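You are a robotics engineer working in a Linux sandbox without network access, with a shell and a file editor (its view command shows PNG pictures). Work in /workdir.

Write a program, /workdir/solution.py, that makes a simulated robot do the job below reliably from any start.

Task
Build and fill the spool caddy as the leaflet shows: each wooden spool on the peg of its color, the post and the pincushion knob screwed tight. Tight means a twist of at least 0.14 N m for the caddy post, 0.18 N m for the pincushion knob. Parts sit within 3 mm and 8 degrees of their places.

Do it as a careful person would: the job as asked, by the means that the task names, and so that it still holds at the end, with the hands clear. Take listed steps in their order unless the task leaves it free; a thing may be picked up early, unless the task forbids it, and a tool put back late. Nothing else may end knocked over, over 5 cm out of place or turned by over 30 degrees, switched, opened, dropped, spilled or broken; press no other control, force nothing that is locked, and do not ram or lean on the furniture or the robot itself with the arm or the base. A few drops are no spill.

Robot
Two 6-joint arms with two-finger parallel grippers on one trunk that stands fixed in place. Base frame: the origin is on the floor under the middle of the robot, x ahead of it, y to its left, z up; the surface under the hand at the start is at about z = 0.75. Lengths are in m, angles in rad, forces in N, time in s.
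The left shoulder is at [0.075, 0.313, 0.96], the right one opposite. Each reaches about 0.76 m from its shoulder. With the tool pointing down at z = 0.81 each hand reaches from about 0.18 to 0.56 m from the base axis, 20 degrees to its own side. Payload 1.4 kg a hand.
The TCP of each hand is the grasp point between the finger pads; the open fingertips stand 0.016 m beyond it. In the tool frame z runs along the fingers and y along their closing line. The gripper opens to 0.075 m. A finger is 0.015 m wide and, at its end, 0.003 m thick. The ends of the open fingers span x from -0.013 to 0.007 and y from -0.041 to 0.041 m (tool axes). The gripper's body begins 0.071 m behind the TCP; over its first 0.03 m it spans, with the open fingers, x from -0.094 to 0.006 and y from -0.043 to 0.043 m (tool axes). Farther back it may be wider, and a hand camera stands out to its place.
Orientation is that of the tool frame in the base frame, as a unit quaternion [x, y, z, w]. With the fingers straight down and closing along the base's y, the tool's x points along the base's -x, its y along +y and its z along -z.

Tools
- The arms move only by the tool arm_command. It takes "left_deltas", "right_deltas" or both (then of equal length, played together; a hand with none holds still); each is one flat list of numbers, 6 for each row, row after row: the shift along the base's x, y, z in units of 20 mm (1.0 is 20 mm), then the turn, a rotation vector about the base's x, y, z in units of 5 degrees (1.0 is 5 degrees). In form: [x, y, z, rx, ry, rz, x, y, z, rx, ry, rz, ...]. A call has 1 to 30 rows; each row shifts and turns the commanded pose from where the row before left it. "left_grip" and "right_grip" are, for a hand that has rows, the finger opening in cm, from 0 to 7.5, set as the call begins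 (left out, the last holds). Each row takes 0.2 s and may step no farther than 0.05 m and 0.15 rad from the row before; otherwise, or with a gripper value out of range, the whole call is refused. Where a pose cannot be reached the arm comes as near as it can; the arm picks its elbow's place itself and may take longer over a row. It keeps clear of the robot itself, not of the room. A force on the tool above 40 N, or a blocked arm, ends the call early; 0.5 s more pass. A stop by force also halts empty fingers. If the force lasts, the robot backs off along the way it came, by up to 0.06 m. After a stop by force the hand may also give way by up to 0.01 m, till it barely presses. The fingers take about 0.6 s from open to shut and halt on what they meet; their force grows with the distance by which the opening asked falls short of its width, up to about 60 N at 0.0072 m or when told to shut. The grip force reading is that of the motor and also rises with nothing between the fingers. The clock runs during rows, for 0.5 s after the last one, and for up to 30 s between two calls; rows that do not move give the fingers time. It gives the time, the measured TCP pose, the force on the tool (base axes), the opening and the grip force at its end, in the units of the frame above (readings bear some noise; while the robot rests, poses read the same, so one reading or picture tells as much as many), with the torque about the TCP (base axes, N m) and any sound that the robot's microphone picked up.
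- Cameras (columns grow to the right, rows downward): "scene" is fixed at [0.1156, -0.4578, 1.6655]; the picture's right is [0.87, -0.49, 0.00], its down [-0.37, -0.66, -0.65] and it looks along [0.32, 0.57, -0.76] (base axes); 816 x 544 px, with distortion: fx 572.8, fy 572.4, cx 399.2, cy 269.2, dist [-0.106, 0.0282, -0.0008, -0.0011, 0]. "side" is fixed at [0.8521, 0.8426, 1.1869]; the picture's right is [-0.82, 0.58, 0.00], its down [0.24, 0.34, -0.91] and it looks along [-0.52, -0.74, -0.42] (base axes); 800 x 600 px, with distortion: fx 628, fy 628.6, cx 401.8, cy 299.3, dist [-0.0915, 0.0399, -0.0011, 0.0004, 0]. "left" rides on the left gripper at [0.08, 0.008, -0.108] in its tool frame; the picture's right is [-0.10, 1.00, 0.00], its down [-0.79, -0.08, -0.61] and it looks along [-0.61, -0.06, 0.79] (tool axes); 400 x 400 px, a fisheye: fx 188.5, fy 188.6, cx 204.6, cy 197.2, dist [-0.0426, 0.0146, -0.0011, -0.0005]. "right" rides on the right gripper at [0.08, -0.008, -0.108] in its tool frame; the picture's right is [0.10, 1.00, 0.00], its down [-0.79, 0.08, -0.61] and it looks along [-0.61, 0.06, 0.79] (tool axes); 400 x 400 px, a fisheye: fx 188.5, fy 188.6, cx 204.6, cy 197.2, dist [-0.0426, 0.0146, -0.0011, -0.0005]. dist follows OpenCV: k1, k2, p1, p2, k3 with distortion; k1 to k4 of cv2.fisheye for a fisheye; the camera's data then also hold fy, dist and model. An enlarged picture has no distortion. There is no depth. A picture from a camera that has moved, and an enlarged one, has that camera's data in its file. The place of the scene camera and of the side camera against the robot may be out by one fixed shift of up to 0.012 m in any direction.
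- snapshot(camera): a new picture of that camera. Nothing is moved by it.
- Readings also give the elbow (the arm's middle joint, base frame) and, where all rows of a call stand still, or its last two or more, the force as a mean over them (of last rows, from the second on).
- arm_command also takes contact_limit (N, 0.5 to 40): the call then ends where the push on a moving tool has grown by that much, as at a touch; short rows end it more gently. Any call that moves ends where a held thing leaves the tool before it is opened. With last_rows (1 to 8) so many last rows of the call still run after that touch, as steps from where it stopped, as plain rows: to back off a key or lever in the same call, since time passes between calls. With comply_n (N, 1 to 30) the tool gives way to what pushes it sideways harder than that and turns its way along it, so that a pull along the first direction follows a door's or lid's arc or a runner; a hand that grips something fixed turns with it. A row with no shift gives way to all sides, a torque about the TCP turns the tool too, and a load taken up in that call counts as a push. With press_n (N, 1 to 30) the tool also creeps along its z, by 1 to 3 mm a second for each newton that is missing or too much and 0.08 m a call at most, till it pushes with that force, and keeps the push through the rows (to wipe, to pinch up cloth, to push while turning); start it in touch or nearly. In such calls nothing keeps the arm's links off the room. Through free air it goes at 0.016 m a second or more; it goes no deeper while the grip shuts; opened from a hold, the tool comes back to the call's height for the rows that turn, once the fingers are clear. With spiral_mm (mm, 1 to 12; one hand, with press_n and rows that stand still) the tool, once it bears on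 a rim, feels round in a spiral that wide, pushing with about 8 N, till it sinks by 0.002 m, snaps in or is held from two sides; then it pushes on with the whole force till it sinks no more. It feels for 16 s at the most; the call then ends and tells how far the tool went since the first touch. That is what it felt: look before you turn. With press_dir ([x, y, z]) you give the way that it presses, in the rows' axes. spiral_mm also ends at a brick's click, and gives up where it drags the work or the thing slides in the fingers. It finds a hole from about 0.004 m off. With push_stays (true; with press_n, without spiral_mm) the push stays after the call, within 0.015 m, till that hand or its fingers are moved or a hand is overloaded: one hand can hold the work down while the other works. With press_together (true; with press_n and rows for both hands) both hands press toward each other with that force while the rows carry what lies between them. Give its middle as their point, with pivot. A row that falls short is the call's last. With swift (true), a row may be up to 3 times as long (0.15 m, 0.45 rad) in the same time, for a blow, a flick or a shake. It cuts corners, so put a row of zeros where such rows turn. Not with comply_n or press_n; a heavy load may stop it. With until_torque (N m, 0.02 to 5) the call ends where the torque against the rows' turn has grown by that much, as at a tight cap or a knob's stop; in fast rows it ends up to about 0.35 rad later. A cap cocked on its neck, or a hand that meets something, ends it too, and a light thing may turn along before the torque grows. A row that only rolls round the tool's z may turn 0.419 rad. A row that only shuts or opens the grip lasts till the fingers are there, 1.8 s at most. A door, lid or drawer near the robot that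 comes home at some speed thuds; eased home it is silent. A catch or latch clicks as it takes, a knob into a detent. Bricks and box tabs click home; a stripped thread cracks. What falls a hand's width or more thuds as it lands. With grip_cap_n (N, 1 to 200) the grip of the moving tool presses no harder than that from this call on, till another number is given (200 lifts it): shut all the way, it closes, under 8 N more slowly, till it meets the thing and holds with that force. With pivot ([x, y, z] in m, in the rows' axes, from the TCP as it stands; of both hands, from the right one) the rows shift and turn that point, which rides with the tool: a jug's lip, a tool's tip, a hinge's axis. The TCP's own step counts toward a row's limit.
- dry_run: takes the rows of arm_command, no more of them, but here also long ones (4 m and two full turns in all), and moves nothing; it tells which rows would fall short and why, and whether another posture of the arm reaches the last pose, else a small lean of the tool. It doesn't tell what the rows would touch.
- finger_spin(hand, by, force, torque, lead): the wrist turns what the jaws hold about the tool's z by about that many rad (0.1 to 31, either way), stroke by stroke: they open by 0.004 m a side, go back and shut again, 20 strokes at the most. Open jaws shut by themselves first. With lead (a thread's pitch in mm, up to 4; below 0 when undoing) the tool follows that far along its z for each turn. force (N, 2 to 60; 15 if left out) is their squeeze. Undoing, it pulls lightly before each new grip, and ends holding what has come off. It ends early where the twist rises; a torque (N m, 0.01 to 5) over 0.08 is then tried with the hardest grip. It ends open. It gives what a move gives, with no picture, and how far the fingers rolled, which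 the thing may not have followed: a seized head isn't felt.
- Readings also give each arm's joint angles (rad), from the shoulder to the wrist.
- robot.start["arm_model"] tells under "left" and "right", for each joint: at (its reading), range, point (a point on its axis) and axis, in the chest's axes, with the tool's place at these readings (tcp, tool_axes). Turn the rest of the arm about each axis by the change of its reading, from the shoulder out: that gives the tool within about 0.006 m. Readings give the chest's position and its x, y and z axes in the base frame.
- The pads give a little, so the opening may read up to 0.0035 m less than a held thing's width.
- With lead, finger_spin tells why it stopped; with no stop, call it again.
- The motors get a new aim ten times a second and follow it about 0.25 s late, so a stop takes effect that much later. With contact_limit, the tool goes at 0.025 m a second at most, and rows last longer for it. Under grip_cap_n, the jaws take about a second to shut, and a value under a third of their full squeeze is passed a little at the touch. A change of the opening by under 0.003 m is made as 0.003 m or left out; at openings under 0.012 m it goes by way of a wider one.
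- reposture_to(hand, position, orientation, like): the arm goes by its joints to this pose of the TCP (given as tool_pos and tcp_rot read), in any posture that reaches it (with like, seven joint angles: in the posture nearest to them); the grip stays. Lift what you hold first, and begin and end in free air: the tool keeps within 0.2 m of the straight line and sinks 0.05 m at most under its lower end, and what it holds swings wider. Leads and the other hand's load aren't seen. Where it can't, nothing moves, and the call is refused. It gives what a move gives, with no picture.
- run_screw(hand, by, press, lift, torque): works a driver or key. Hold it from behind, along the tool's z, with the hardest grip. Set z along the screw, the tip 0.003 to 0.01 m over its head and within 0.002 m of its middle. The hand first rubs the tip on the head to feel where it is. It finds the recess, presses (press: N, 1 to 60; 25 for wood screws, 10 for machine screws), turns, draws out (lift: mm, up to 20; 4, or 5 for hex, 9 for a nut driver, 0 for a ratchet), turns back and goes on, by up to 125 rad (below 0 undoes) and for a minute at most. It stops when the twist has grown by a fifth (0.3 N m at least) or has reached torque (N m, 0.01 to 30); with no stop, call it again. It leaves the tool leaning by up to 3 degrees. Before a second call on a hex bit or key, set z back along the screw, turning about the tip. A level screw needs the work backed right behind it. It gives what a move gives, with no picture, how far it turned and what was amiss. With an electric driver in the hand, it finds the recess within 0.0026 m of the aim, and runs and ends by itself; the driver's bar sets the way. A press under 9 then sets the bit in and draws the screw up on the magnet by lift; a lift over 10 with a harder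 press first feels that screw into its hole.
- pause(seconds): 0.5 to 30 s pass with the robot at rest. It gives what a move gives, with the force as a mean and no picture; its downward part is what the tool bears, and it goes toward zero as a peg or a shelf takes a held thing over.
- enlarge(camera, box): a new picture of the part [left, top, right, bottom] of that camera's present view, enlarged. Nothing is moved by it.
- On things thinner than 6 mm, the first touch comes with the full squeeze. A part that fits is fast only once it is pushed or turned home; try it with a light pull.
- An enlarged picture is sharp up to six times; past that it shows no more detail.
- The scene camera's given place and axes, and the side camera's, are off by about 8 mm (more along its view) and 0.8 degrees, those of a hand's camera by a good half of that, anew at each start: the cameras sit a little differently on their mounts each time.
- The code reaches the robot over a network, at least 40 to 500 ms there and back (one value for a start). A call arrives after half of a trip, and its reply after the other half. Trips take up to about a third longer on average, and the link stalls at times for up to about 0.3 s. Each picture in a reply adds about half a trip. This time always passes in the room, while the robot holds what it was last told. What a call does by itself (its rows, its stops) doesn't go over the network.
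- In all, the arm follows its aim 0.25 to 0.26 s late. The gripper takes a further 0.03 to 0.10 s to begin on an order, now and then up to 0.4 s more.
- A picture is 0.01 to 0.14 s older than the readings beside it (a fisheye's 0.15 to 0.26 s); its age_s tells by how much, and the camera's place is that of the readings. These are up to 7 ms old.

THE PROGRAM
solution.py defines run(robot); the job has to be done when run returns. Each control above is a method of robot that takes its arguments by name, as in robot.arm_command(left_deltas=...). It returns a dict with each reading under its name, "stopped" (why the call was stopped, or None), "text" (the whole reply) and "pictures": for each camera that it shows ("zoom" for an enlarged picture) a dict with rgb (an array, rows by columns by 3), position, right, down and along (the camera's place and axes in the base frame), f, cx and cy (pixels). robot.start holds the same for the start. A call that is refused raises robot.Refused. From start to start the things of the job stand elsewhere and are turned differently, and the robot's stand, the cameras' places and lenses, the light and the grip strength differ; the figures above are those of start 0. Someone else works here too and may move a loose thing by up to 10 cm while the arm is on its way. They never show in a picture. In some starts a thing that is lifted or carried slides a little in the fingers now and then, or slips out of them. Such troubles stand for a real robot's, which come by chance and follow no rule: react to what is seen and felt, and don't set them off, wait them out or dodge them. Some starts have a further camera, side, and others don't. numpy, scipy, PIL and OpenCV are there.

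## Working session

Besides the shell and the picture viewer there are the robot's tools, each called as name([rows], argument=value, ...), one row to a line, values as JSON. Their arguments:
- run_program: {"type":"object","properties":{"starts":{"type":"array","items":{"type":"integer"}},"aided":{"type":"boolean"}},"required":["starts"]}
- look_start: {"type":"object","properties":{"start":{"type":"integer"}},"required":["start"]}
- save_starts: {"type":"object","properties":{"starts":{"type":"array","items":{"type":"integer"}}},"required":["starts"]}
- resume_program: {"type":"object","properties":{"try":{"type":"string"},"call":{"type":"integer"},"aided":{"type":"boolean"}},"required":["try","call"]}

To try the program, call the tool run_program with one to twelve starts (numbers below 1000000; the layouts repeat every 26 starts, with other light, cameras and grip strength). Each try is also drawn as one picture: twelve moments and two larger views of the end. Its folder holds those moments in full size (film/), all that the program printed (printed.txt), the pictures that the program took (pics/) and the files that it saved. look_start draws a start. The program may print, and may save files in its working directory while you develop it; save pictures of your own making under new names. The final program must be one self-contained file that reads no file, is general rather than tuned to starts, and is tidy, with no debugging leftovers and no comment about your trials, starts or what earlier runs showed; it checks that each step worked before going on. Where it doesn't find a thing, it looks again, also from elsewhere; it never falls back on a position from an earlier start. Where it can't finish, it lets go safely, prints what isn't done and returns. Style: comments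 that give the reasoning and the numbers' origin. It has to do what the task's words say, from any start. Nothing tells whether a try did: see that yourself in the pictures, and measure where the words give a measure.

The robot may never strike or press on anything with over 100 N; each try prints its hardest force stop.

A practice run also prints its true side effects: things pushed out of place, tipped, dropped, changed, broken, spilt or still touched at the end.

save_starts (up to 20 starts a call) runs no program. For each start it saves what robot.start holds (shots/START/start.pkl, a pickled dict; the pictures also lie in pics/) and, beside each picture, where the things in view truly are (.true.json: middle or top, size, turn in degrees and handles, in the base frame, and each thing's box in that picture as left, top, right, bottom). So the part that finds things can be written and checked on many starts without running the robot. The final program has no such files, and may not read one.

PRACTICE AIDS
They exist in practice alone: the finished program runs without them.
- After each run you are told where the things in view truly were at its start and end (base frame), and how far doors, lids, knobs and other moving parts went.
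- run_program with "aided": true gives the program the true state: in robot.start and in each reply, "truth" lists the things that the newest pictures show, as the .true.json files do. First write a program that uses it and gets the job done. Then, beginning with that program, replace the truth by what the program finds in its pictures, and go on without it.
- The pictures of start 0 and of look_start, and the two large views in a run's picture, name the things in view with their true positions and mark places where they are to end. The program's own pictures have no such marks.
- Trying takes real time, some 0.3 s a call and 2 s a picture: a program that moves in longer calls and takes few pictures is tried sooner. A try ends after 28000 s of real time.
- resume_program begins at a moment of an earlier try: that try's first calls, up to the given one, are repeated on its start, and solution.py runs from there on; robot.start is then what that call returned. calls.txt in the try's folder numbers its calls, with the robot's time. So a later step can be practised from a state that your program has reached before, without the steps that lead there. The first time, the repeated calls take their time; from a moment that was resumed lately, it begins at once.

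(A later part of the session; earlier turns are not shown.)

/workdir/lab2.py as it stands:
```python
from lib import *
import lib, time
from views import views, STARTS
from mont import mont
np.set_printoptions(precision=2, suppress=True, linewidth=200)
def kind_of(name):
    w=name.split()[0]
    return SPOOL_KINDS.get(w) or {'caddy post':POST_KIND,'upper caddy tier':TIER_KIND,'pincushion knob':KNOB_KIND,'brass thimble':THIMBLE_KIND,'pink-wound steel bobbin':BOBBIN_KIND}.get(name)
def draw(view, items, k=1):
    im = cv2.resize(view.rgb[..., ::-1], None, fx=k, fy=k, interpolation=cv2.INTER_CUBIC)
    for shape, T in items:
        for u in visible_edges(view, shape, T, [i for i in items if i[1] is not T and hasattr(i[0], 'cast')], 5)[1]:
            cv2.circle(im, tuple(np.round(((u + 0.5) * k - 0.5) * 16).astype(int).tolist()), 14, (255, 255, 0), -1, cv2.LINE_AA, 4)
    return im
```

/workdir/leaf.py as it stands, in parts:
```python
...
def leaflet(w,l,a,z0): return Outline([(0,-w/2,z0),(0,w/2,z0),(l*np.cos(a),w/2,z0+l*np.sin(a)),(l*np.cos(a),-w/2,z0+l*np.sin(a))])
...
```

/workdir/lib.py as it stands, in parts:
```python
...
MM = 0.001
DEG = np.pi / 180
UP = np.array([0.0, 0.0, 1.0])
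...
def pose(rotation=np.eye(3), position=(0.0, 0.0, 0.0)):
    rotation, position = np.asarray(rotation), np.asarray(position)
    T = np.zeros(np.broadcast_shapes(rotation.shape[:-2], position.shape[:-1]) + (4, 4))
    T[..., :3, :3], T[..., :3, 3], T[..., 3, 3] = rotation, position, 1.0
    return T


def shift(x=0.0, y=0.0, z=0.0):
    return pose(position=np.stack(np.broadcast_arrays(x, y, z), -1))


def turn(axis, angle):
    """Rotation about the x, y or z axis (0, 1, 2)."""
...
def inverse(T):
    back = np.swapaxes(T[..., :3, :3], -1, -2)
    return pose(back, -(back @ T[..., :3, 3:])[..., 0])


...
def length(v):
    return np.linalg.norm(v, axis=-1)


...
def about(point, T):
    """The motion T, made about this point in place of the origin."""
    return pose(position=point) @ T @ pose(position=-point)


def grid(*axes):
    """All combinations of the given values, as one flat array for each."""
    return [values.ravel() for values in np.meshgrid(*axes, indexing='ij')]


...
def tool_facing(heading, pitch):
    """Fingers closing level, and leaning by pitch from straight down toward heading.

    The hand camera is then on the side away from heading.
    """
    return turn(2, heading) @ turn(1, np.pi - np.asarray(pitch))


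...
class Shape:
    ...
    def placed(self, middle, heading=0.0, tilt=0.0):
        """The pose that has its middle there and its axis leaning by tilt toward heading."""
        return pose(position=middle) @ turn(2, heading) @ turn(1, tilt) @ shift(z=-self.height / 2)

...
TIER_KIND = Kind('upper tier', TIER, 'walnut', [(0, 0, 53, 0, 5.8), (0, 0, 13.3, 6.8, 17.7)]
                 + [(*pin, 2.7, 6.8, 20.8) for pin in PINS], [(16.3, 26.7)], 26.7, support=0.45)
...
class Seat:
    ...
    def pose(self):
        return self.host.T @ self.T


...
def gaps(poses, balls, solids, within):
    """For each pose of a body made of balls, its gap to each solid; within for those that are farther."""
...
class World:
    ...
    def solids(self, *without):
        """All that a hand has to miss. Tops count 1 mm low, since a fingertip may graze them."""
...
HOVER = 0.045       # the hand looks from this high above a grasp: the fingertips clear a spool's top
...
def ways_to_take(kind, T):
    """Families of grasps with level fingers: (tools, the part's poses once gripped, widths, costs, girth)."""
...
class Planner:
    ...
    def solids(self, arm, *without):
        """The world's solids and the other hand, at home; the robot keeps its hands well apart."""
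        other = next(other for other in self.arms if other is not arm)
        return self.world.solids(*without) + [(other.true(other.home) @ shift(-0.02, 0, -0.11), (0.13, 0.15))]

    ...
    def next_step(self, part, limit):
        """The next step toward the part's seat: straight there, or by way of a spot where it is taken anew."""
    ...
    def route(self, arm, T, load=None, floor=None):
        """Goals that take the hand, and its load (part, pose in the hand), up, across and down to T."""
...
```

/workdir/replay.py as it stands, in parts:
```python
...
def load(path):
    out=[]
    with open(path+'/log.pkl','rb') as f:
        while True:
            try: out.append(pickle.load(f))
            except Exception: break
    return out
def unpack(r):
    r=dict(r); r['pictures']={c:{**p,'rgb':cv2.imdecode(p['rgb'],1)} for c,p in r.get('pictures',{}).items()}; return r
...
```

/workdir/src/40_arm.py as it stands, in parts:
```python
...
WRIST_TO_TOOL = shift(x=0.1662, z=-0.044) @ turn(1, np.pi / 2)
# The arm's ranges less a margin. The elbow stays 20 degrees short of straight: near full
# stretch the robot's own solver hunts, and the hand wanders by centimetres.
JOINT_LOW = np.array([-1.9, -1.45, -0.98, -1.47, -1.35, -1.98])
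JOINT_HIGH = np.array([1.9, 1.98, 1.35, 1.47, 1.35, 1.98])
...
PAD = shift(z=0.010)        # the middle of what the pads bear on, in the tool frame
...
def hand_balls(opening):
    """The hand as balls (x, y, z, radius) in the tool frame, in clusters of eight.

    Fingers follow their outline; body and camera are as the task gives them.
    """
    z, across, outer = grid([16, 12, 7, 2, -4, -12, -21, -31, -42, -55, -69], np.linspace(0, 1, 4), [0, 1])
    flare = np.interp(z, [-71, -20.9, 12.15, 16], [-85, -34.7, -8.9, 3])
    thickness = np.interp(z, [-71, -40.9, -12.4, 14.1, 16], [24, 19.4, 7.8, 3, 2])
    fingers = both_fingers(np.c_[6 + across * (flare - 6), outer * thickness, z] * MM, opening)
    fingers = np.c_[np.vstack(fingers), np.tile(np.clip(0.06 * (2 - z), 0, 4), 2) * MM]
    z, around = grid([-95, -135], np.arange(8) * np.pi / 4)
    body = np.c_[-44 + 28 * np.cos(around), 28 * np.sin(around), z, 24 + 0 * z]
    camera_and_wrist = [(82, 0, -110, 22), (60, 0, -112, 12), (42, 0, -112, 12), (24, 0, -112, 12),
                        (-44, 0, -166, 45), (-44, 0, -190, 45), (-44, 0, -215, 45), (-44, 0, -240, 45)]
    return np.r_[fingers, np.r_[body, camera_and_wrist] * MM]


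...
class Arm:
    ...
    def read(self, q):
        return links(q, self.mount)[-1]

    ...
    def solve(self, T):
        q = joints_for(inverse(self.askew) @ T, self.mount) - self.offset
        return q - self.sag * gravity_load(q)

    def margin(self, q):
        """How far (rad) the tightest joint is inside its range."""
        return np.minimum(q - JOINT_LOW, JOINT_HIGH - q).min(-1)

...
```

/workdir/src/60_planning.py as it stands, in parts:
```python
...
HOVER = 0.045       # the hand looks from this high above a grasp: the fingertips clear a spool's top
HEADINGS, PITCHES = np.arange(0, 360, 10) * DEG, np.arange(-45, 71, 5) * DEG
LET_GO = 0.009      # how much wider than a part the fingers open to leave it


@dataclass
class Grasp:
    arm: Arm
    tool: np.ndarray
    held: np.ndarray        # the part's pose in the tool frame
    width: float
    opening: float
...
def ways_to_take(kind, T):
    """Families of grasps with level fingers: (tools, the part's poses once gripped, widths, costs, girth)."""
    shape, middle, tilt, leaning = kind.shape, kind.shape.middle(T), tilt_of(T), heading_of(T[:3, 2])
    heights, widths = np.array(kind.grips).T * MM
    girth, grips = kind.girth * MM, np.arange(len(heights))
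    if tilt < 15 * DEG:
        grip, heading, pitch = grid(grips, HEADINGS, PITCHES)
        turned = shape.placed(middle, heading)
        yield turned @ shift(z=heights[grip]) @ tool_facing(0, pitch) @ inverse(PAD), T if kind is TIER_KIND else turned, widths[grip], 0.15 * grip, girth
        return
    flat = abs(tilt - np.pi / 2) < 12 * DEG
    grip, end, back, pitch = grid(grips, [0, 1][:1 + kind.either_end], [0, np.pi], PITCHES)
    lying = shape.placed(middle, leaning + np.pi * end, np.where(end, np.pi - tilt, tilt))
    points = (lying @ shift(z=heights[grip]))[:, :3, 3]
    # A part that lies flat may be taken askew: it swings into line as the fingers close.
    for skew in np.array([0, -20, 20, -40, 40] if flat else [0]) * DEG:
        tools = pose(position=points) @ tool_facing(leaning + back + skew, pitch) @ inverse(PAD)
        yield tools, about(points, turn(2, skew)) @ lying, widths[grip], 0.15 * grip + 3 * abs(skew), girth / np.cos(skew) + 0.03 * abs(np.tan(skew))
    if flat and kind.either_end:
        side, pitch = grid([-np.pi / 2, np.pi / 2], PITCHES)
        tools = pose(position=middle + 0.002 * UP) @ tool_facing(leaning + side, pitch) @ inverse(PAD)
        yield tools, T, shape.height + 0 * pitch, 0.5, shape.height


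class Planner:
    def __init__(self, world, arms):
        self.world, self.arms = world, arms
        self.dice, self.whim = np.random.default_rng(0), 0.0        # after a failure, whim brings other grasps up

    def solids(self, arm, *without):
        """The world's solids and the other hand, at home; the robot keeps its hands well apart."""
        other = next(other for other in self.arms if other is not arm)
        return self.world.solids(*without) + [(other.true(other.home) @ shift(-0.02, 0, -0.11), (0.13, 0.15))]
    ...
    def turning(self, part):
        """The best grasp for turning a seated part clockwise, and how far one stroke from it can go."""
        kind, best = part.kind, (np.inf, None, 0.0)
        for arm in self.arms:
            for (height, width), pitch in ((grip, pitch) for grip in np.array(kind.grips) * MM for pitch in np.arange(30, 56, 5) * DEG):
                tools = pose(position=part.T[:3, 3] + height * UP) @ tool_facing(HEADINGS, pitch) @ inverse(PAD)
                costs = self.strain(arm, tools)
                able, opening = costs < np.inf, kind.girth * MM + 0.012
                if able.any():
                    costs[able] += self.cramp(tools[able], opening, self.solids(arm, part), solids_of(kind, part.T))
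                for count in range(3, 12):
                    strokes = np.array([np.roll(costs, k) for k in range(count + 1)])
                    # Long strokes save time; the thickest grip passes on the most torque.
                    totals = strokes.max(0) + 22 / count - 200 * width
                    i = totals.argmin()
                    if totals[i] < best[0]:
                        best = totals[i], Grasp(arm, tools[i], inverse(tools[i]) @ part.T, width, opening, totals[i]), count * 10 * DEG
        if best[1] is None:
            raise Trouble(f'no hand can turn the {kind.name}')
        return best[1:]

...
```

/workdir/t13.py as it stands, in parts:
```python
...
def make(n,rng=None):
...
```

```bash
cd /workdir && ls runs/017_start4 runs/016_start4; f=runs/017_start4/solution.py; [ -f $f ] || f=runs/016_start4/solution.py; n=$(grep -n "def calibration_stands" $f | cut -d: -f1); sed -n "$((n-2)),$((n+110))p" $f; cat dev/x3lib.py
```

```text
runs/016_start4:
calls.txt
film
film.png
in2.png
log.pkl
pics
printed.txt
say.txt
solution.py

runs/017_start4:
calls.txt
film
film.png
in2.png
log.pkl
pics
printed.txt
say.txt
solution.py
state_seated.pkl
        return joints_for(pose(position=arm.mount) @ turn(2, 0.65 * arm.side) @ shift(0.26, 0, 0.02) @ tool_facing(0, 0), arm.mount)

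    def calibration_stands(self, arm, base, count=9):
        """Joint settings, as unlike as can be, from which the hand's camera sees the base.

        The hand stays well above the parts and short of the base, behind which the leaflet stands.
        """
        middle = base[:3, 3] + 0.02 * UP
        toward = middle - arm.mount
        heading, pitch, distance, high, wide = np.random.default_rng(0).uniform(
            [-100 * DEG, -30 * DEG, 0.26, 0.1, -0.3], [100 * DEG, 45 * DEG, 0.48, 0.5, 0.3], (4000, 5)).T
        cameras = tool_facing(np.arctan2(toward[1], toward[0]) + heading, pitch) @ arm.camera
        sight = (cameras[:, :3, :3] @ unit(np.c_[wide, -high, np.ones_like(wide)])[..., None])[..., 0]
        tools = pose(cameras[:, :3, :3], middle - distance[:, None] * sight) @ inverse(arm.camera)
        q = arm.solve(tools)
        hand = carry(tools, np.array([(0, 0, 0.02), (0.1, 0, -0.11), (-0.1, 0, -0.08)])) - middle
        q = q[(arm.margin(q) > 0.05) & (hand[..., 2].min(1) > 0.12) & ((hand @ base[:3, 1]).max(1) < 0.02)
              & (tools[:, 0, 3] > 0.25) & (np.abs(q[:, 4]) < 0.9) & (np.abs(q[:, 5]) < 1.5)]
        chosen = [q[np.abs(q - q.mean(0)).sum(1).argmin()]]
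        while len(chosen) < count:
            chosen.append(q[length((q[:, None] - chosen) * [2, 1.5, 1.5, 1, 1, 0.5]).min(1).argmax()])
        ordered = [arm.goal]
        while chosen:
            ordered.append(chosen.pop(int(np.abs(chosen - ordered[-1]).max(1).argmin())))
        return ordered[1:]

    def measure_fingers(self, arm, views):
        """Finds the camera's true place on the hand from views of the fingers at several openings."""
        start = slide(*views[-1], np.eye(4), 0.014)
        fit = Fit(views, start, doubt(0.005, 0.007), reaches=(14, 10, 8, 6, 4, 3, 2, 2))
        if fit.support < 0.4:
            raise Trouble(f'the {arm.name} fingers are not to be made out')
        arm.camera = inverse(fit.T) @ arm.camera_read
        return fit

    def watch_base(self, arm, base):
        """Sees the base from many stands: (joints, ways, its pose from the camera, weight) for each."""
        sightings, fingers = [], []
        for i, q in enumerate(self.calibration_stands(arm, base)):
            self.arrive(arm, q, grip={1: 0.06, 3: 0.02, 5: 0.04}.get(i, 0.075))
            if arm.grip < 0.07:
                tips = np.vstack(Fingers(arm.opening + 0.024).outlines) + [[0, 0, 0.004]]
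                picture = self.enlarge(arm.name, arm.camera_read, np.r_[tips, ball(0.017 * UP, 0.022)])
                fingers.append((View(picture, arm.camera_read), Fingers(arm.opening)))
            view = self.look(arm, ball(base[:3, 3], 0.125))
            fit = find_base(view, base[:2, 3], 0.07, base[2, 3])
            if fit:
                # Beyond the picture's own doubt the joints scatter by about half a millimetre.
                spread = np.linalg.inv(fit.information) + np.linalg.inv(doubt(0.5 * MM, 0.002))
                sightings.append((arm.q, arm.way, inverse(view.T) @ fit.T, np.linalg.cholesky(np.linalg.inv(spread)).T))
        self.move(arm, arm.sweep(self.home(arm)), settle=0)
        if len(sightings) < 5:
            raise Trouble(f'the {arm.name} camera does not see the base')
        self.measure_fingers(arm, fingers)
        return sightings

    def calibrate(self, base):
        """Finds the joints' errors, and the base's pose, such that all sightings of it agree."""
        sightings = [[np.array(column) for column in zip(*self.watch_base(arm, base))] for arm in self.arms]
        usual = [(arm.sag, arm.play, arm.camera) for arm in self.arms]
        # Likely sizes of the unknowns, in mm and mrad.
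        size = 1e-3 * np.r_[10, 10, 2, 20, np.tile(np.r_[     # the base: x, y, z, yaw; then for each arm:
            12, 15, 12, 50, 40, 60,             # offsets
            0, 0.4, 0.7, 1.5, 4, 1,             # sag, for each N m
            0.5, 0.7, 0.4, 0.5, 0.6, 0.5,       # play
            0.3, 0.3, 0.3, 5, 5, 5,             # the camera's place, beyond what the fingers showed
            8, 4, 4, 5, 8, 0], 2)]              # the arm's stand, which leans back by about 20 mrad

        def adopt(x):
            x = x * size
            for arm, own, (sag, play, camera) in zip(self.arms, x[4:].reshape(2, 5, 6), usual):
                arm.offset, arm.sag, arm.play = own[0], sag + own[1], play + own[2]
                arm.camera = inverse(nudged(np.eye(4), own[3])) @ camera
                arm.askew = nudged(pose(position=arm.mount) @ turn(1, -0.02), own[4]) @ pose(position=-arm.mount)
            return shift(*(base[:3, 3] + x[:3])) @ turn(2, yaw_of(base) + x[3])

        def misfit(x):
            T = adopt(x)
            errors = [(weight @ between(arm.true(q - arm.play * way) @ arm.camera @ seen, T)[..., None]).ravel()
                      for arm, (q, way, seen, weight) in zip(self.arms, sightings)]
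            return np.concatenate(errors + [x])

        rough = least_squares(misfit, np.zeros(len(size))).x
        self.calibration = least_squares(misfit, rough, loss='soft_l1', f_scale=2.0)
        return adopt(self.calibration.x)


import pickle, time, traceback, io, sys, builtins
np.set_printoptions(precision=2, suppress=True, linewidth=220)
class Logged:
    """Wraps the robot: records every call for offline replay."""
    def __init__(s, robot):
        s.r = robot; s.start = robot.start; s.Refused = robot.Refused; s.f = open('log.pkl', 'wb'); s.n = 0; s.truth = {}
        s.clock = robot.start['clock']; s.put('start', {}, robot.start)
    def put(s, name, k, r):
        r = dict(r); r['pictures'] = {c: {**p, 'rgb': cv2.imencode('.png', p['rgb'])[1]} for c, p in r.get('pictures', {}).items()}
        pickle.dump((name, k, r), s.f); s.f.flush(); s.clock = r.get('clock', s.clock); s.n += 1
        for t in r.get('truth', []): s.truth[t['name']] = t
    def __getattr__(s, name):
        def f(**k):
            try: r = getattr(s.r, name)(**k)
            except s.Refused as e:
                pickle.dump((name, k, {'refused': str(e)}), s.f); s.f.flush(); raise
            s.put(name, k, r); return r
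        return f
_OUT = []
def say(*a):
    line = ' '.join(('%.2f' % x if isinstance(x, float) else str(x)) for x in a)
    if _OUT: _OUT[0].write('[%d %.0f] ' % (_OUT[1].n, _OUT[1].clock) + line + '\n'); _OUT[0].flush()
    else: print(line)
def logged(main):
    def run(robot):
        if type(robot).__name__ == 'Replay': return main(robot)
import copy
def bearing(arm, p): return np.arctan2(p[1] - arm.mount[1], p[0] - arm.mount[0])
def span(shape, T, extra=0.0): return ball(T[:3, 3] + T[:3, 2] * shape.height / 2, max(shape.radius, shape.height / 2) + extra)
def get_setup(robot, saved):
    if robot.start['clock'] > 1: return load_state(robot, saved)
    rig, base = setup(robot); rig.calibration = None; save_state(robot, 'cal', (rig, base))
    return rig, base
def travel(rig, arm, T, high=0.93, **k):
    a = arm.true(arm.goal); a = shift(z=max(0, high - a[2, 3])) @ a; b = shift(z=max(0, high - T[2, 3])) @ T
    p1 = arm.line(a, 0.12); p2 = arm.sweep(arm.solve(b), p1[-1]); p3 = arm.line(shift(z=0.015) @ T, 0.1, b)
    assert arm.margin(np.r_[p1, p2, p3]).min() > -0.2, 'reach'
    rig.arrive(arm, arm.solve(T), np.r_[p1, p2, p3], **k)
def err(arm, T): return between(T, arm.tool) * np.repeat([1000, 1 / DEG], 3)
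def pick(rig, arm, shape, T, tool, width, tag, squeeze=0.005):
    rel = T[:3, 3] + T[:3, 2] * shape.height / 2
    travel(rig, arm, shift(z=0.05) @ tool, grip=width + 0.016)
    v = rig.look(arm, span(shape, T, 0.02)); f = Fit([(v, shape)], slide(v, shape, T, 0.012), doubt(0.004, 0.03))
    d = f.T[:3, 3] + f.T[:3, 2] * shape.height / 2 - rel
    say(tag, 'hover err', err(arm, shift(z=0.05) @ tool), 'part moved', d * 1000, 'sup', f.support, 'tilt', tilt_of(f.T) / DEG)
    tool = pose(position=d) @ tool; up = shift(z=0.035) @ tool
    q = arm.solve(up); rig.move(arm, np.r_[arm.sweep(q + LEAD_IN), np.linspace(q + LEAD_IN, q, 4), arm.line(tool, 0.05, up)]); say(tag, 'grasp err', err(arm, tool), arm.force)
    held = inverse(arm.tool) @ f.T
    r = rig.move(arm, grip=width - squeeze, settle=3); say(tag, 'opening', arm.opening * 1000, r[arm.name + '_finger_force'])
    rig.move(arm, arm.line(shift(z=0.05) @ tool))
    v = rig.look(arm, span(shape, arm.tool @ held, 0.008)); f = Fit([(v, shape)], slide(v, shape, arm.tool @ held, 0.004), doubt(0.003, 0.06))
    cv2.imwrite(tag + '_held.png', draw(v, [(shape, f.T)]))
    new = inverse(arm.tool) @ f.T; say(tag, 'in hand change', between(held, new) * np.repeat([1000, 1 / DEG], 3), 'sup', f.support, 'sd', np.sqrt(np.diag(np.linalg.inv(f.information))) * 1000)
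    return new
def gauge(rig, arm, shape, held, base, seat, tag, others=(), cams=('scene', 'side')):
    """held part's foot relative to the seat (base frame point), from the hand's camera; compared with the fixed ones"""
    T = arm.tool @ held
    v = rig.look(arm, np.r_[span(shape, T, 0.008), ball(carry(base, seat[None])[0], 0.05)])
    b = Fit([(v, BASE)], slide(v, BASE, base, 0.005, [(shape, T)]), doubt(0.005, 0.01), [(shape, T)] + list(others))
    f = Fit([(v, shape)], slide(v, shape, T, 0.003), doubt(0.003, 0.06), [(BASE, b.T)] + list(others))
    cv2.imwrite(tag + '.png', draw(v, [(shape, f.T), (BASE, b.T)]))
    rel = inverse(b.T) @ f.T; world = base @ rel; loc = turn(2, -yaw_of(arm.tool @ turn(2, np.pi)))[:3, :3]
    off = world[:3, 3] - carry(base, seat[None])[0]
    line = [tag, 'off', loc @ off * 1000, 'lean', loc @ world[:3, 2] / DEG, 'sup', b.support, f.support, 'base', between(base, b.T)[[0, 1, 2, 5]] * 1000]
    if cams:
        sights = [(View({'rgb': v.rgb, 'f': v.f, 'cx': v.centre[0], 'cy': v.centre[1]}, base @ inverse(b.T) @ v.T), shape)]; sights[0][0].covered = v.covered
        for c in cams:
            w = rig.look_fixed(c, np.r_[span(shape, T, 0.008), ball(base[:3, 3], 0.09)])
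            bb = Fit([(w, BASE)], slide(w, BASE, base, 0.005), doubt(0.002, 0.002), [(shape, world)] + list(others)); w.T = base @ inverse(bb.T) @ w.T
            g = Fit([sights[0], (w, shape)], world, doubt(0.003, 0.06), [(BASE, base)] + list(others), reaches=(4, 3, 2, 2)); g1 = Fit([(w, shape)], g.T, doubt(1e-5, 1e-5), reaches=(2,))
            line += [c, loc @ (g.T[:3, 3] - world[:3, 3]) * 1000, g1.support]
    say(*line)
    return inverse(arm.tool) @ f.T, world, off, b.T
def align(rig, arm, shape, held, base, tip, tag, others=(), tol=0.0007, tries=4, cams=('scene', 'side')):
    for i in range(tries):
        held, world, off, seen = gauge(rig, arm, shape, held, base, tip, '%s_%d' % (tag, i), others, cams if i == 0 else ())
        lean = np.cross(world[:3, 2], UP)
        if length(off[:2]) < tol and length(lean) < 1.5 * DEG and off[2] < 0.006 or i == tries - 1: return held, off
        correct(rig, arm, held, -off + 0.003 * UP, lean, length(off[:2]) < 0.0045)
def correct(rig, arm, held, move, lean, freeze):
    J = between(arm.tool @ held, arm.true(arm.now + 1e-4 * np.eye(6)) @ held).T[:5] / 1e-4
    w = 1 / np.array([1e-4] * 3 + [0.01] * 2); led = np.r_[0.0 if freeze else 1.0, np.ones(5)]
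    A = J * w[:, None] * led; dq = np.linalg.solve(A.T @ A + np.eye(6) / 0.04 ** 2, A.T @ (w * np.r_[move, lean[:2]]))
    q = np.where(led > 0, arm.now + dq, arm.goal); rig.arrive(arm, q, led=led); say('   dq', dq * 1000, 'miss', (arm.now - q) * 1000)
def truth_at(robot, name): return np.array(robot.truth[name]['centre'])
```

```bash
cd /workdir && cat t13.py lay.py replay.py build.py
```

```text
# planner on the true layouts
from lab2 import *
from lay import things
import pickle,sys
def make(n,rng=None):
    start=pickle.load(open(f'shots/{n}/start.pkl','rb')); arms=[Arm(a,start) for a in ('left','right')]
    for a in arms: a.goal=a.home
    w=World(); rng=rng or np.random.default_rng(n)
    for t in things(n):
        c=np.array(t['centre']); k=kind_of(t['name'])
        if t['name']=='caddy base': w.base.T=shift(c[0],c[1],TABLE)@turn(2,np.radians(t['yaw']))
        elif 'board' in t['name']: w.boards.append(shift(c[0],c[1],TABLE)@turn(2,np.radians(t['yaw'])))
        elif k:
            p=[p for p in w.parts if p.kind is k and p.T is None]
            if p: p[0].T=k.shape.placed(c,rng.uniform(0,6.28) if t['tilt']>5 else np.radians(t['yaw']),np.radians(t['tilt']))
    for p in w.parts:
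        if p.T is not None: p.T=w.settled(p.kind,p.T,p.T[:3,3]+UP)
    a=45*DEG if n==12 else 0
    w.leaflet=shift(*w.base.T[:3,3])@turn(2,a)@shift(0.13)
    return w,arms
if __name__=='__main__':
  for n in map(int,sys.argv[1:]):
    w,arms=make(n); P=Planner(w,arms); out=[]; t0=time.time(); worst=0
    for p in w.parts:
        if p.T is None: out.append('?'); p.seat=w.free_seats(p)[0]; p.T=p.seat.pose; continue
        txt=p.kind.name.split()[-1 if p.kind.colour=='walnut' else 0][:3]+(str(round(tilt_of(p.T)/DEG)) if tilt_of(p.T)>0.2 else '')+':'
        for k in range(6):
            t1=time.time(); s=P.next_step(p,4+k); worst=max(worst,time.time()-t1)
            if not s: txt+='FAIL(%d)'%len(P.grasps(p,p.T)); break
            if s.spin: w.follow(w.base,w.base.T@turn(2,-s.spin)); txt+='T%d '%round(s.spin/DEG); continue
            arm=s.grasp.arm
            try:
                arm.goal=P.route(arm,shift(z=HOVER)@s.grasp.tool)[-1]
                arm.goal=P.route(arm,shift(z=(s.seat.peg if s.seat else 0)+0.012)@s.goal@inverse(s.grasp.held),(p,s.grasp.held))[-1]
            except Trouble: txt+='NOWAY'
            p.T=s.goal; arm.goal=arm.solve(shift(z=HOVER)@s.goal@inverse(s.grasp.held))
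            txt+=arm.name[0].upper()+('%.0f'%s.cost if s.seat else 'u' if tilt_of(p.T)<0.2 else 'f')
            if s.seat: break
        p.seat=s.seat if s and s.seat else w.free_seats(p)[0]; p.T=p.seat.pose
        if p.press: g,stroke=P.turning(p); p.tight=True; txt+='/%s%d,%d'%(g.arm.name[0],round(stroke/DEG),g.width*1000)
        out.append(txt)
    print(n,' '.join(out),'| %.0fs %.0fs'%(time.time()-t0,worst),flush=True)
import json,glob,numpy as np
def things(n):
    out={}
    for f in sorted(glob.glob(f'shots/{n}/pics/*.true.json')):
        for t in json.load(open(f))['things']:
            out[(t['name'],tuple(t['centre']))]=t
    return list(out.values())
if __name__=='__main__':
    import cv2
    ims=[]
    for n in range(16):
        im=np.full((440,560,3),220,np.uint8)
        P=lambda x,y:(int(280-y*430+30),int(430-x*470))
        for s in (1,-1):
            cv2.circle(im,P(0.06,0.3*s),4,(0,0,0),-1)
            for r in (0.3,0.6,0.7): cv2.ellipse(im,P(0.06,0.3*s),(int(r*430),int(r*470)),0,0,360,(180,180,180),1)
        col={'red':(0,0,255),'orange':(0,140,255),'yellow':(0,220,220),'green':(0,160,0),'blue':(255,0,0),'purple':(200,0,150),'white':(255,255,255),'pink-wound':(200,150,255),'brass':(0,120,150)}
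        for t in sorted(things(n),key=lambda t:-t['size'][0]):
            x,y,z=t['centre']
            if 'board' in t['name']:
                a=np.radians(t['yaw']);R=np.array([[np.cos(a),-np.sin(a)],[np.sin(a),np.cos(a)]])
                c=[P(*(R@np.array(k)*0.095+[x,y])) for k in ((1,1),(1,-1),(-1,-1),(-1,1))]
                cv2.polylines(im,[np.array(c)],True,(80,130,160),1);continue
            c=col.get(t['name'].split()[0],(40,60,100)); r=int(t['size'][0]*225)
            cv2.circle(im,P(x,y),r,c,-1 if t['size'][0]<0.06 else 2)
            if t['tilt']>5: cv2.putText(im,str(t['tilt']),(P(x,y)[0]+7,P(x,y)[1]),0,0.35,(0,0,0))
            if t['name']=='caddy post': cv2.putText(im,'P',(P(x,y)[0]-4,P(x,y)[1]+4),0,0.4,(255,255,255))
        cv2.putText(im,str(n),(5,20),0,0.7,(0,0,0),2)
        ims.append(im)
    from mont import mont
    mont(ims,'v/lay.png',4,480)
import pickle, cv2, numpy as np
def load(path):
    out=[]
    with open(path+'/log.pkl','rb') as f:
        while True:
            try: out.append(pickle.load(f))
            except Exception: break
    return out
def unpack(r):
    r=dict(r); r['pictures']={c:{**p,'rgb':cv2.imdecode(p['rgb'],1)} for c,p in r.get('pictures',{}).items()}; return r
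class Ended(BaseException): pass
class Replay:
    offline=True
    class Refused(Exception): pass
    def __init__(s,path,until=None):
        s.log=load(path); s.start=unpack(s.log[0][2]); s.n=1; s.until=until or len(s.log); s.truth={t['name']:t for t in s.start.get('truth',[])}; s.clock=0
    def __getattr__(s,name):
        if name.startswith('__'): raise AttributeError(name)
        def f(**k):
            if s.n>=s.until: raise Ended('end of log at %d'%s.n)
            n,kk,r=s.log[s.n]
            if n!=name: raise Ended('call %d: log has %s, program calls %s'%(s.n,n,name))
            s.n+=1
            if 'refused' in r: raise s.Refused(r['refused'])
            for t in r.get('truth',[]): s.truth[t['name']]=t
            s.clock=r.get('clock',s.clock)
            return unpack(r)
        return f
import sys, glob
parts=sorted(glob.glob('src/*.py'))
skip=[a[1:] for a in sys.argv[1:] if a.startswith('-')]
text=''.join(open(p).read() for p in parts if not any(s in p for s in skip))
open('lib.py','w').write(text)
extra=[a for a in sys.argv[1:] if not a.startswith('-')]
open('solution.py','w').write(text+''.join('\n'+open(p).read() for p in extra))
print(len(text.splitlines()),'lines')
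```

View /workdir/start0/pics/000_scene.png

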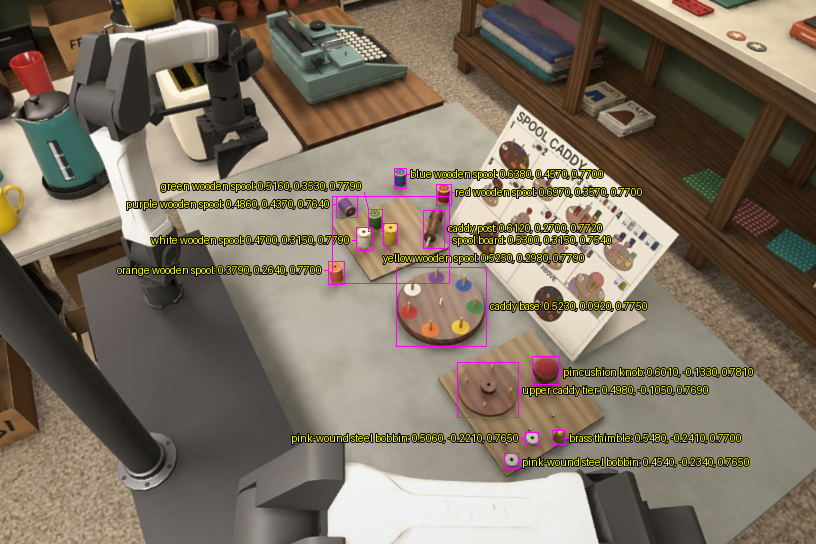

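```bash
cd /workdir && cat dev/x7.py | cut -c1-260; tail -32 runs/017_start4/say.txt | cut -c1-200; python3 - <<'E'
from replay import *
L=load('runs/017_start4')
print({(r['pictures']['zoom']['rgb'].shape, unpack(r)['pictures']['zoom']['rgb'].shape)[1] for n,k,r in L if n=='enlarge'})
E
```

```text
KP = np.array([80, 80, 80, 10, 10, 10.])
def orbit(arm, T, centre, a, dz=0.0, step=0.12):
    n = int(abs(a) / step) + 1; u = np.arange(1, n + 1) / n
    Ts = shift(z=dz * u) @ pose(position=centre) @ turn(2, a * u) @ pose(position=-centre) @ T
    return arm.solve(Ts), Ts[-1]
def extra(r): return ' '.join(l for l in r['text'].split('\n') if not l.startswith(('left_', 'right_', 'chest', 'clock', 'left joints', 'right joints')))[:200]
def pushed(arm, qs, F, at):
    out = []
    for q in np.atleast_2d(qs):
        P = inverse(arm.true(q)) @ pose(position=at); J = between(arm.true(q) @ P, arm.true(q + 1e-4 * np.eye(6)) @ P) / 1e-4
        out.append(q + J[:, 2] * -F / KP)
    return np.array(out)
@logged
def run(robot):
    if robot.start['clock'] < 130:
        rig, base, held, off, hi, lo = load_state(robot, '/workdir/runs/013_start4/state_stud.pkl')
        arm = rig.left; tip = np.array([0, 0, 0.0338])
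        rig.move(arm, arm.line(shift(z=-off[2] - 0.010) @ arm.true(arm.goal), 0.025))
        held, world, off, seen = gauge(rig, arm, POST, held, base, tip, 'in2', (), ())
        width = arm.opening; T0 = arm.true(arm.goal); centre = np.r_[(arm.tool @ held)[:2, 3], arm.tool[2, 3]]
        for k in range(11):
            qs, T = orbit(arm, shift(z=-0.0003 * k) @ T0, centre, lo - hi); rig.move(arm, qs, settle=0)
            rig.move(arm, grip=width + 0.012, settle=1)
            qs, T = orbit(arm, shift(z=0.002) @ T, centre, hi - lo, step=0.14); rig.move(arm, qs, settle=0)
            rig.move(arm, grip=width - 0.007, settle=1)
        save_state(robot, 'seated', (rig, base, held, centre, hi, lo, width))
    arm = rig.left; T0 = arm.true(arm.goal)
    def yaw():
        rig.look_fixed('scene', ball(base[:3, 3], 0.1)); t = robot.truth['caddy base']; return t['yaw'], t['centre'], wrap(robot.truth['caddy post']['yaw'] - t['yaw'], 360)
    say(yaw())
    for F in (-1, 0, 5, 10, 15, 20, 28):
        T = T0; q0 = arm.q; out = []
        if F < 0: rig.move(arm, grip=width + 0.012, settle=1)
        else: rig.move(arm, grip=width - 0.008, settle=1)
        r = rig.move(arm, np.linspace(arm.goal, pushed(arm, arm.solve(T), max(F, 0), centre)[0], 6)[1:])
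        say('F', F, 'dq', (arm.q - q0) * 1000, 'force', r['left_mean force'], r['left_moment'], 'err', err(arm, T), extra(r))
        for i in range(6):
            qs, T = orbit(arm, T, centre, -12 * DEG, step=0.06); r = rig.move(arm, pushed(arm, qs, max(F, 0), centre), settle=0)
            out.append([np.cross(arm.tool[:3, 3] - centre, arm.force)[2] + r['left_moment'][2], arm.force[2], err(arm, T)[5]])
            if extra(r).strip(): say('   ', extra(r))
        out = np.array(out).T; say('    Mz', out[0], 'Fz', out[1], 'lag', out[2], yaw())
        rig.move(arm, np.linspace(arm.goal, arm.solve(T), 5)[1:], settle=0)
        rig.move(arm, grip=width + 0.012, settle=1)
        centre = np.r_[robot.truth['caddy base']['centre'][:2], centre[2]] + [0, 0, 0] if False else centre
        qs, T = orbit(arm, T, centre, 72 * DEG, step=0.14); rig.move(arm, qs)
    rig.move(arm, grip=0.06, settle=3); rig.move(arm, arm.line(arm.true(arm.goal) @ shift(z=-0.08)))
    say('before', joints_for(arm.told, arm.mount) - arm.q)
    arm.told = arm.told @ shift(0.005, 0.004, -0.003)
    r = rig.call('reposture_to', hand='left', position=arm.told[:3, 3].tolist(), orientation=Rotation.from_matrix(arm.told[:3, :3]).as_quat().tolist()); say(extra(r), (joints_for(arm.told, arm.mount) - arm.q) * 1000)
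    for i in range(2): rig.arrive(arm, arm.goal); say('miss', (arm.now - arm.goal) * 1000)
[47 233] STATE seated after call 46
[48 233] (-98.0, [0.521, 0.016, 0.775], 25.0)
[50 237] F -1 dq [ 2.02 -2.12  1.95 -1.75 -1.89  0.08] force [-0.18, -0.07, 0.18] [0.0, -0.01, -0.01] err [-2.02 -2.94  2.52  0.   -0.58  0.07] 
[57 246]     Mz [0.16 0.13 0.16 0.12 0.12 0.11] Fz [-2.  -0.5 -1.2 -0.5 -0.5  0.8] lag [0.56 1.08 0.54 0.63 0.92 1.08] (-98.0, [0.521, 0.016, 0.775], 25.0)
[62 255] F 0 dq [-1.34 -0.13  0.86 -3.86  2.79 -4.31] force [-7.75, 8.22, 0.01] [-0.24, -0.08, -0.13] err [-2.83 -2.54  2.13 -0.09 -0.44 -0.08] 
[69 263]     Mz [0.41 0.38 0.36 0.26 0.4  0.25] Fz [ 0.5  1.   0.1 -0.6  0.4  1. ] lag [2.44 2.89 2.46 2.5  2.56 2.1 ] (-164.0, [0.523, 0.013, 0.775], 23.0)
[74 272] F 5 dq [-4.05  0.08  4.74 -6.91 -2.69 -4.04] force [2.19, -1.11, 7.41] [0.08, 0.0, -0.09] err [-1.74 -5.47  1.39 -0.31 -0.53 -0.1 ] 
[81 281]     Mz [0.62 0.49 0.61 0.6  0.64 0.69] Fz [5.8 4.5 3.8 4.8 3.9 5.5] lag [3.02 3.1  3.98 3.65 3.7  3.19] (147.0, [0.521, 0.019, 0.775], 22.0)
[86 290] F 10 dq [-2.59  3.49  1.52  1.12 -7.16 -1.09] force [-0.69, 1.76, 11.88] [-0.05, -0.12, -0.14] err [-4.84 -2.88 -0.37  0.25  0.33 -0.34] 
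[93 298]     Mz [0.48 0.43 0.66 0.6  0.7  0.48] Fz [9.8 8.8 7.8 5.9 8.5 7.8] lag [2.55 2.61 4.   3.29 3.98 2.88] (139.0, [0.518, 0.021, 0.775], 22.0)
[98 308] F 15 dq [-4.05  4.28  6.54  5.28 -3.36 -4.63] force [-2.73, 3.61, 15.91] [0.01, -0.13, -0.13] err [-7.42 -1.67 -2.35  0.87  0.54 -0.47] 
[105 316]     Mz [0.58 0.39 0.64 0.53 0.56 0.5 ] Fz [13.8 13.7 12.4 10.2 13.  11.9] lag [1.75 2.24 3.19 2.38 3.4  3.04] (137.0, [0.517, 0.018, 0.775], 22.0)
[110 326] F 20 dq [ -3.82   9.03   0.31  10.68 -11.88  -0.43] force [-2.23, 4.18, 20.88] [-0.1, -0.16, -0.11] err [-7.54 -1.65 -3.34  0.44  0.74 -0.73] 
[113 331] Traceback (most recent call last):
  File "solution.py", line 775, in run
    try: main(r)
         ~~~~^^^
  File "solution.py", line 916, in run
    qs, T = orbit(arm, T, centre, -12 * DEG, step=0.06); r = rig.move(arm, pushed(arm, qs, max(F, 0), centre), settle=0)
                                                             ~~~~~~~~^^^^^^^^^^^^^^^^^^^^^^^^^^^^^^^^^^^^^^^^^^^^^^^^^^^
  File "solution.py", line 623, in move
    arm.halt(told[first:first + 31])
    ~~~~~~~~^^^^^^^^^^^^^^^^^^^^^^^^
  File "solution.py", line 572, in halt
    fine = nudged(told[:-1, None], (np.linspace(0, 1, 21)[:, None] * between(told[:-1], told[1:])[:, None]))
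  File "solution.py", line 51, in nudged
    return pose(Rotation.from_rotvec(step[..., 3:]).as_matrix() @ T[..., :3, :3], T[..., :3, 3] + step[..., :3])
                ~~~~~~~~~~~~~~~~~~~~^^^^^^^^^^^^^^^
  File "scipy/spatial/transform/_rotation.pyx", line 1280, in scipy.spatial.transform._rotation.Rotation.from_rotvec
ValueError: Expected `rot_vec` to have shape (3,) or (N, 3), got (4, 21, 3)

[113 331] real time 429.53
{(400, 400, 3), (542, 816, 3)}
```

```bash
cd /workdir && git add -A src dev build.py >/dev/null 2>&1; git -c user.name=me -c user.email=me@x commit -qm "context 4 state" 2>&1 | tail -1
python3 - <<'E'
import re
p='src/60_planning.py'; s=open(p).read()
s=s.replace("""HEADINGS, PITCHES = np.arange(0, 360, 10) * DEG, np.arange(-45, 71, 5) * DEG
LET_GO = 0.009      # how much wider than a part the fingers open to leave it
""","""LET_GO = 0.009      # how much wider than a part the fingers open to leave it
HEADINGS = np.arange(0, 360, 10) * DEG

# How the hand may lean at a grip point, and the cost of each. For parts at the limit of its reach it
# lies flat and takes them short and high, with the very tips, so that its camera clears the table.
PLAIN, STRETCHED = np.arange(-45, 66, 5) * DEG, np.arange(50, 65, 2) * DEG
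LEANS = np.r_[tool_facing(0, PLAIN), shift(-0.004, 0, 0.005) @ tool_facing(0, STRETCHED)] @ inverse(PAD)
LEAN_COSTS = np.r_[0 * PLAIN, 1.5 + 0 * STRETCHED]
""")
a=s.index("    girth, grips = kind.girth"); b=s.index("class Planner:")
s=s[:a]+'''    girth, grips, leans = kind.girth * MM, np.arange(len(heights)), np.arange(len(LEANS))
    if tilt < 15 * DEG:
        grip, heading, lean = grid(grips, HEADINGS, leans)
        turned = shape.placed(middle, heading)
        yield (turned @ shift(z=heights[grip]) @ LEANS[lean], T if kind is TIER_KIND else turned,
               widths[grip], 0.15 * grip + LEAN_COSTS[lean], girth)
        return
    flat = abs(tilt - np.pi / 2) < 12 * DEG
    grip, end, back, lean = grid(grips, [0, 1][:1 + kind.either_end], [0, np.pi], leans)
    lying = shape.placed(middle, leaning + np.pi * end, np.where(end, np.pi - tilt, tilt))
    points = (lying @ shift(z=heights[grip]))[:, :3, 3]
    # A part that lies flat may be taken askew: it swings into line as the fingers close.
    for skew in np.array([0, -15, 15, -30, 30, -45, 45] if flat else [0]) * DEG:
        yield (pose(position=points) @ turn(2, leaning + back + skew) @ LEANS[lean], about(points, turn(2, skew)) @ lying,
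               widths[grip], 0.15 * grip + LEAN_COSTS[lean] + 3 * abs(skew), girth / np.cos(skew) + 0.8 * shape.height * abs(np.tan(skew)) / 2)
    if flat and kind.either_end:
        # It may also be taken by its two ends.
        side, skew, lean = grid([-np.pi / 2, np.pi / 2], np.array([0, -15, 15]) * DEG, leans)
        yield (pose(position=middle + 0.002 * UP) @ turn(2, leaning + side + skew) @ LEANS[lean], about(middle, turn(2, skew)) @ T,
               shape.height + 0 * side, 0.5 + LEAN_COSTS[lean] + 3 * abs(skew), shape.height + 0.2 * girth)


'''+s[b:]
s=s.replace("girth / np.cos(skew) + 0.8 * shape.height * abs(np.tan(skew)) / 2","girth / np.cos(skew) + min(shape.height, 0.03) * abs(np.tan(skew))")
s=s.replace("kind.girth * MM + 0.012","kind.girth * MM + 0.018")
open(p,'w').write(s)
p='src/40_arm.py'; s=open(p).read()
s=s.replace("(82, 0, -110, 22)","(80, 0, -110, 17)")
s=s.replace("JOINT_LOW = np.array([-1.9, -1.45, -0.98,","JOINT_LOW = np.array([-1.9, -1.45, -1.02,").replace("The elbow stays 20 degrees short","The elbow stays 18 degrees short")
open(p,'w').write(s)
E
python3 build.py; (OMP_NUM_THREADS=1 python3 t13.py 0 3 4 > l1.txt 2>&1 &  OMP_NUM_THREADS=1 python3 t13.py 6 12 13 14 > l2.txt 2>&1; wait); cat l1.txt l2.txt
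```

```text
bash: line 106: git: command not found
1359 lines
0 pos87:L2/l110,27 gre:L0 yel:L0 ora:L0 red:L0 whi:L0 pur90:L3 blu:L0 tie:R0 pin:R0/l110,45 bob:NOWAYL2 bob:R3 bob:T90 R3 thi:R4 | 19s 2s
3 pos91:L3/l110,27 gre90:T45 L4 yel:L0 ora:L3 red:R0 whi:L0 pur:L0 blu:R1 tie:L0 pin:L0/l110,45 bob:NOWAYR2 bob:L2 bob:T90 R2 thi:T180 R1 | 25s 3s
4 pos91:L1/l110,27 gre:L2 yel:L0 ora:L0 red:L0 whi:L0 pur:L0 blu:L0 tie:L0 pin:FAIL(0)/l110,45 bob:L2 bob:R3 bob:L4 thi:R1 | 18s 2s
6 pos91:L2/l110,27 gre:L0 yel:L0 ora:L0 red:L0 whi:L0 pur90:L2 blu:L1 tie:R0 pin:R1/l110,45 bob:NOWAYL2 bob:L3 bob:T45 R2 thi:R1 | 20s 2s
12 pos91:LfL1/l110,27 gre:L0 yel:L0 ora:L0 red:L0 whi:L0 pur:L0 blu:L0 tie:L0 pin:L0/l110,45 bob90:RfL2 bob:L2 bob:T90 L3 thi:L1 | 37s 11s
13 pos83:L3/l110,27 gre90:L2 yel:L0 ora:L0 red:L0 whi:L0 pur:L0 blu:L0 tie:L0 pin:R2/l110,45 bob:L2 bob:T45 R2 bob:T90 R2 thi:L2 | 22s 3s
14 pos91:LuL0/r110,27 gre90:L3 yel:R1 ora:L0 red90:L2 whi:L0 pur:L0 blu:L0 tie:R0 pin:R3/r110,45 bob:R2 bob:T45 R2 bob:T90 R2 thi:T135 R4 | 45s 20s
```

```bash
cd /workdir && mkdir -p bak && cp -r src bak/src_c4 && cat > t15.py <<'E'
from t13 import *
w,arms=make(4); P=Planner(w,arms)
for p in w.parts[:9]: p.seat=p.seats[0]; p.T=p.seat.pose
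k=w.knob; print(k.T[:3,3], [length((k.T[:3,3]-a.mount)[:2]) for a in arms], [(t.kind.name,(t.T[:3,3]*1000).round()) for t in w.parts[10:]], w.leaflet[:3,3], w.base.T[:3,3])
for a in arms:
  for tools,g,wd,c,gi in ways_to_take(k.kind,k.T):
    m=a.margin(a.solve(tools)); 
    for i in np.argsort(-m)[:8]:
        gp=gaps(tools[i:i+1],hand_balls(0.06),P.solids(a,k),0.02)[0]
        print(a.name,m[i].round(3),np.degrees(np.arctan2(np.hypot(*tools[i,:2,2]),-tools[i,2,2])).round(),c[i],a.solve(tools[i]).round(2),a.margin(a.solve(shift(z=HOVER)@tools[i])).round(2),{j:round(x*1000,1) for j,x in enumerate(gp) if x<0.01})
# NOWAY
w,arms=make(0); P=Planner(w,arms)
for p in w.parts[:10]: p.seat=p.seats[0]; p.T=p.seat.pose; p.tight=True
p=w.parts[10]; s=P.next_step(p,4); arm=s.grasp.arm; print(arm.name,p.T[:3,3],s.cost)
for T,l in ((shift(z=HOVER)@s.grasp.tool,None),(shift(z=s.seat.peg+0.012)@s.goal@inverse(s.grasp.held),(p,s.grasp.held))):
    try: arm.goal=P.route(arm,T,l)[-1]; print('ok',arm.goal)
    except Trouble: print('noway',arm.solve(T))
E
OMP_NUM_THREADS=1 python3 t15.py
```

```text
[ 0.77 -0.23  0.75] [np.float64(0.885600361336873), np.float64(0.711258040376346)] [('bobbin', array([ 442., -285.,  759.])), ('bobbin', array([ 510., -297.,  759.])), ('bobbin', array([300., -35., 750.])), ('thimble', array([ 588., -299.,  760.]))] [0.65 0.02 0.75] [0.52 0.02 0.75]
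left -0.317 25.0 0.0 [-0.67  1.54 -1.34  1.79  0.09  0.18] -0.36 {5: np.float64(4.3)}
left -0.317 25.0 0.0 [-0.61  1.54 -1.34  1.78 -0.11 -0.24] -0.35 {5: np.float64(-6.9)}
left -0.317 35.0 0.0 [-0.76  1.56 -1.34  1.78  0.43  0.71] -0.36 {}
left -0.317 25.0 0.0 [-0.69  1.54 -1.34  1.77  0.15  0.33] -0.34 {5: np.float64(2.1)}
left -0.317 30.0 0.0 [-0.73  1.55 -1.34  1.77  0.31  0.6 ] -0.35 {}
left -0.317 25.0 0.0 [-0.59  1.54 -1.34  1.76 -0.17 -0.38] -0.34 {5: np.float64(-14.0)}
left -0.317 40.0 0.0 [-0.78  1.57 -1.34  1.77  0.56  0.83] -0.34 {}
left -0.317 30.0 0.0 [-0.55  1.55 -1.34  1.76 -0.34 -0.65] -0.33 {5: np.float64(-38.2)}
right 0.4 64.0 1.5 [ 0.08  1.27 -0.62 -0.23  0.09 -0.04] 0.41 {0: np.float64(-6.3), 5: np.float64(-10.6)}
right 0.397 64.0 1.5 [ 0.12  1.28 -0.62 -0.22 -0.11  0.05] 0.41 {0: np.float64(-6.3), 5: np.float64(-17.0)}
right 0.377 65.0 0.0 [ 0.08  1.3  -0.64 -0.25  0.09 -0.04] 0.4 {0: np.float64(-13.8), 5: np.float64(-11.0)}
right 0.374 65.0 0.0 [ 0.12  1.3  -0.65 -0.25 -0.11  0.05] 0.39 {0: np.float64(-13.8), 5: np.float64(-18.4)}
right 0.344 62.0 1.5 [ 0.08  1.29 -0.68 -0.15  0.09 -0.05] 0.35 {0: np.float64(-1.3), 5: np.float64(-11.2)}
right 0.341 62.0 1.5 [ 0.12  1.29 -0.68 -0.14 -0.11  0.06] 0.34 {0: np.float64(-1.3), 5: np.float64(-17.0)}
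right 0.335 64.0 1.5 [ 0.03  1.3  -0.68 -0.17  0.28 -0.14] 0.34 {0: np.float64(-6.3), 5: np.float64(-2.9)}
right 0.325 64.0 1.5 [ 0.16  1.31 -0.7  -0.16 -0.3   0.15] 0.33 {0: np.float64(-6.3), 5: np.float64(-27.5)}
left [ 0.45 -0.23  0.76] 1.9424907756015388
ok [-0.95  1.08 -0.58  0.18  0.06 -0.05]
ok [-0.33  0.26  0.47 -0.04 -0.16  0.14]
```

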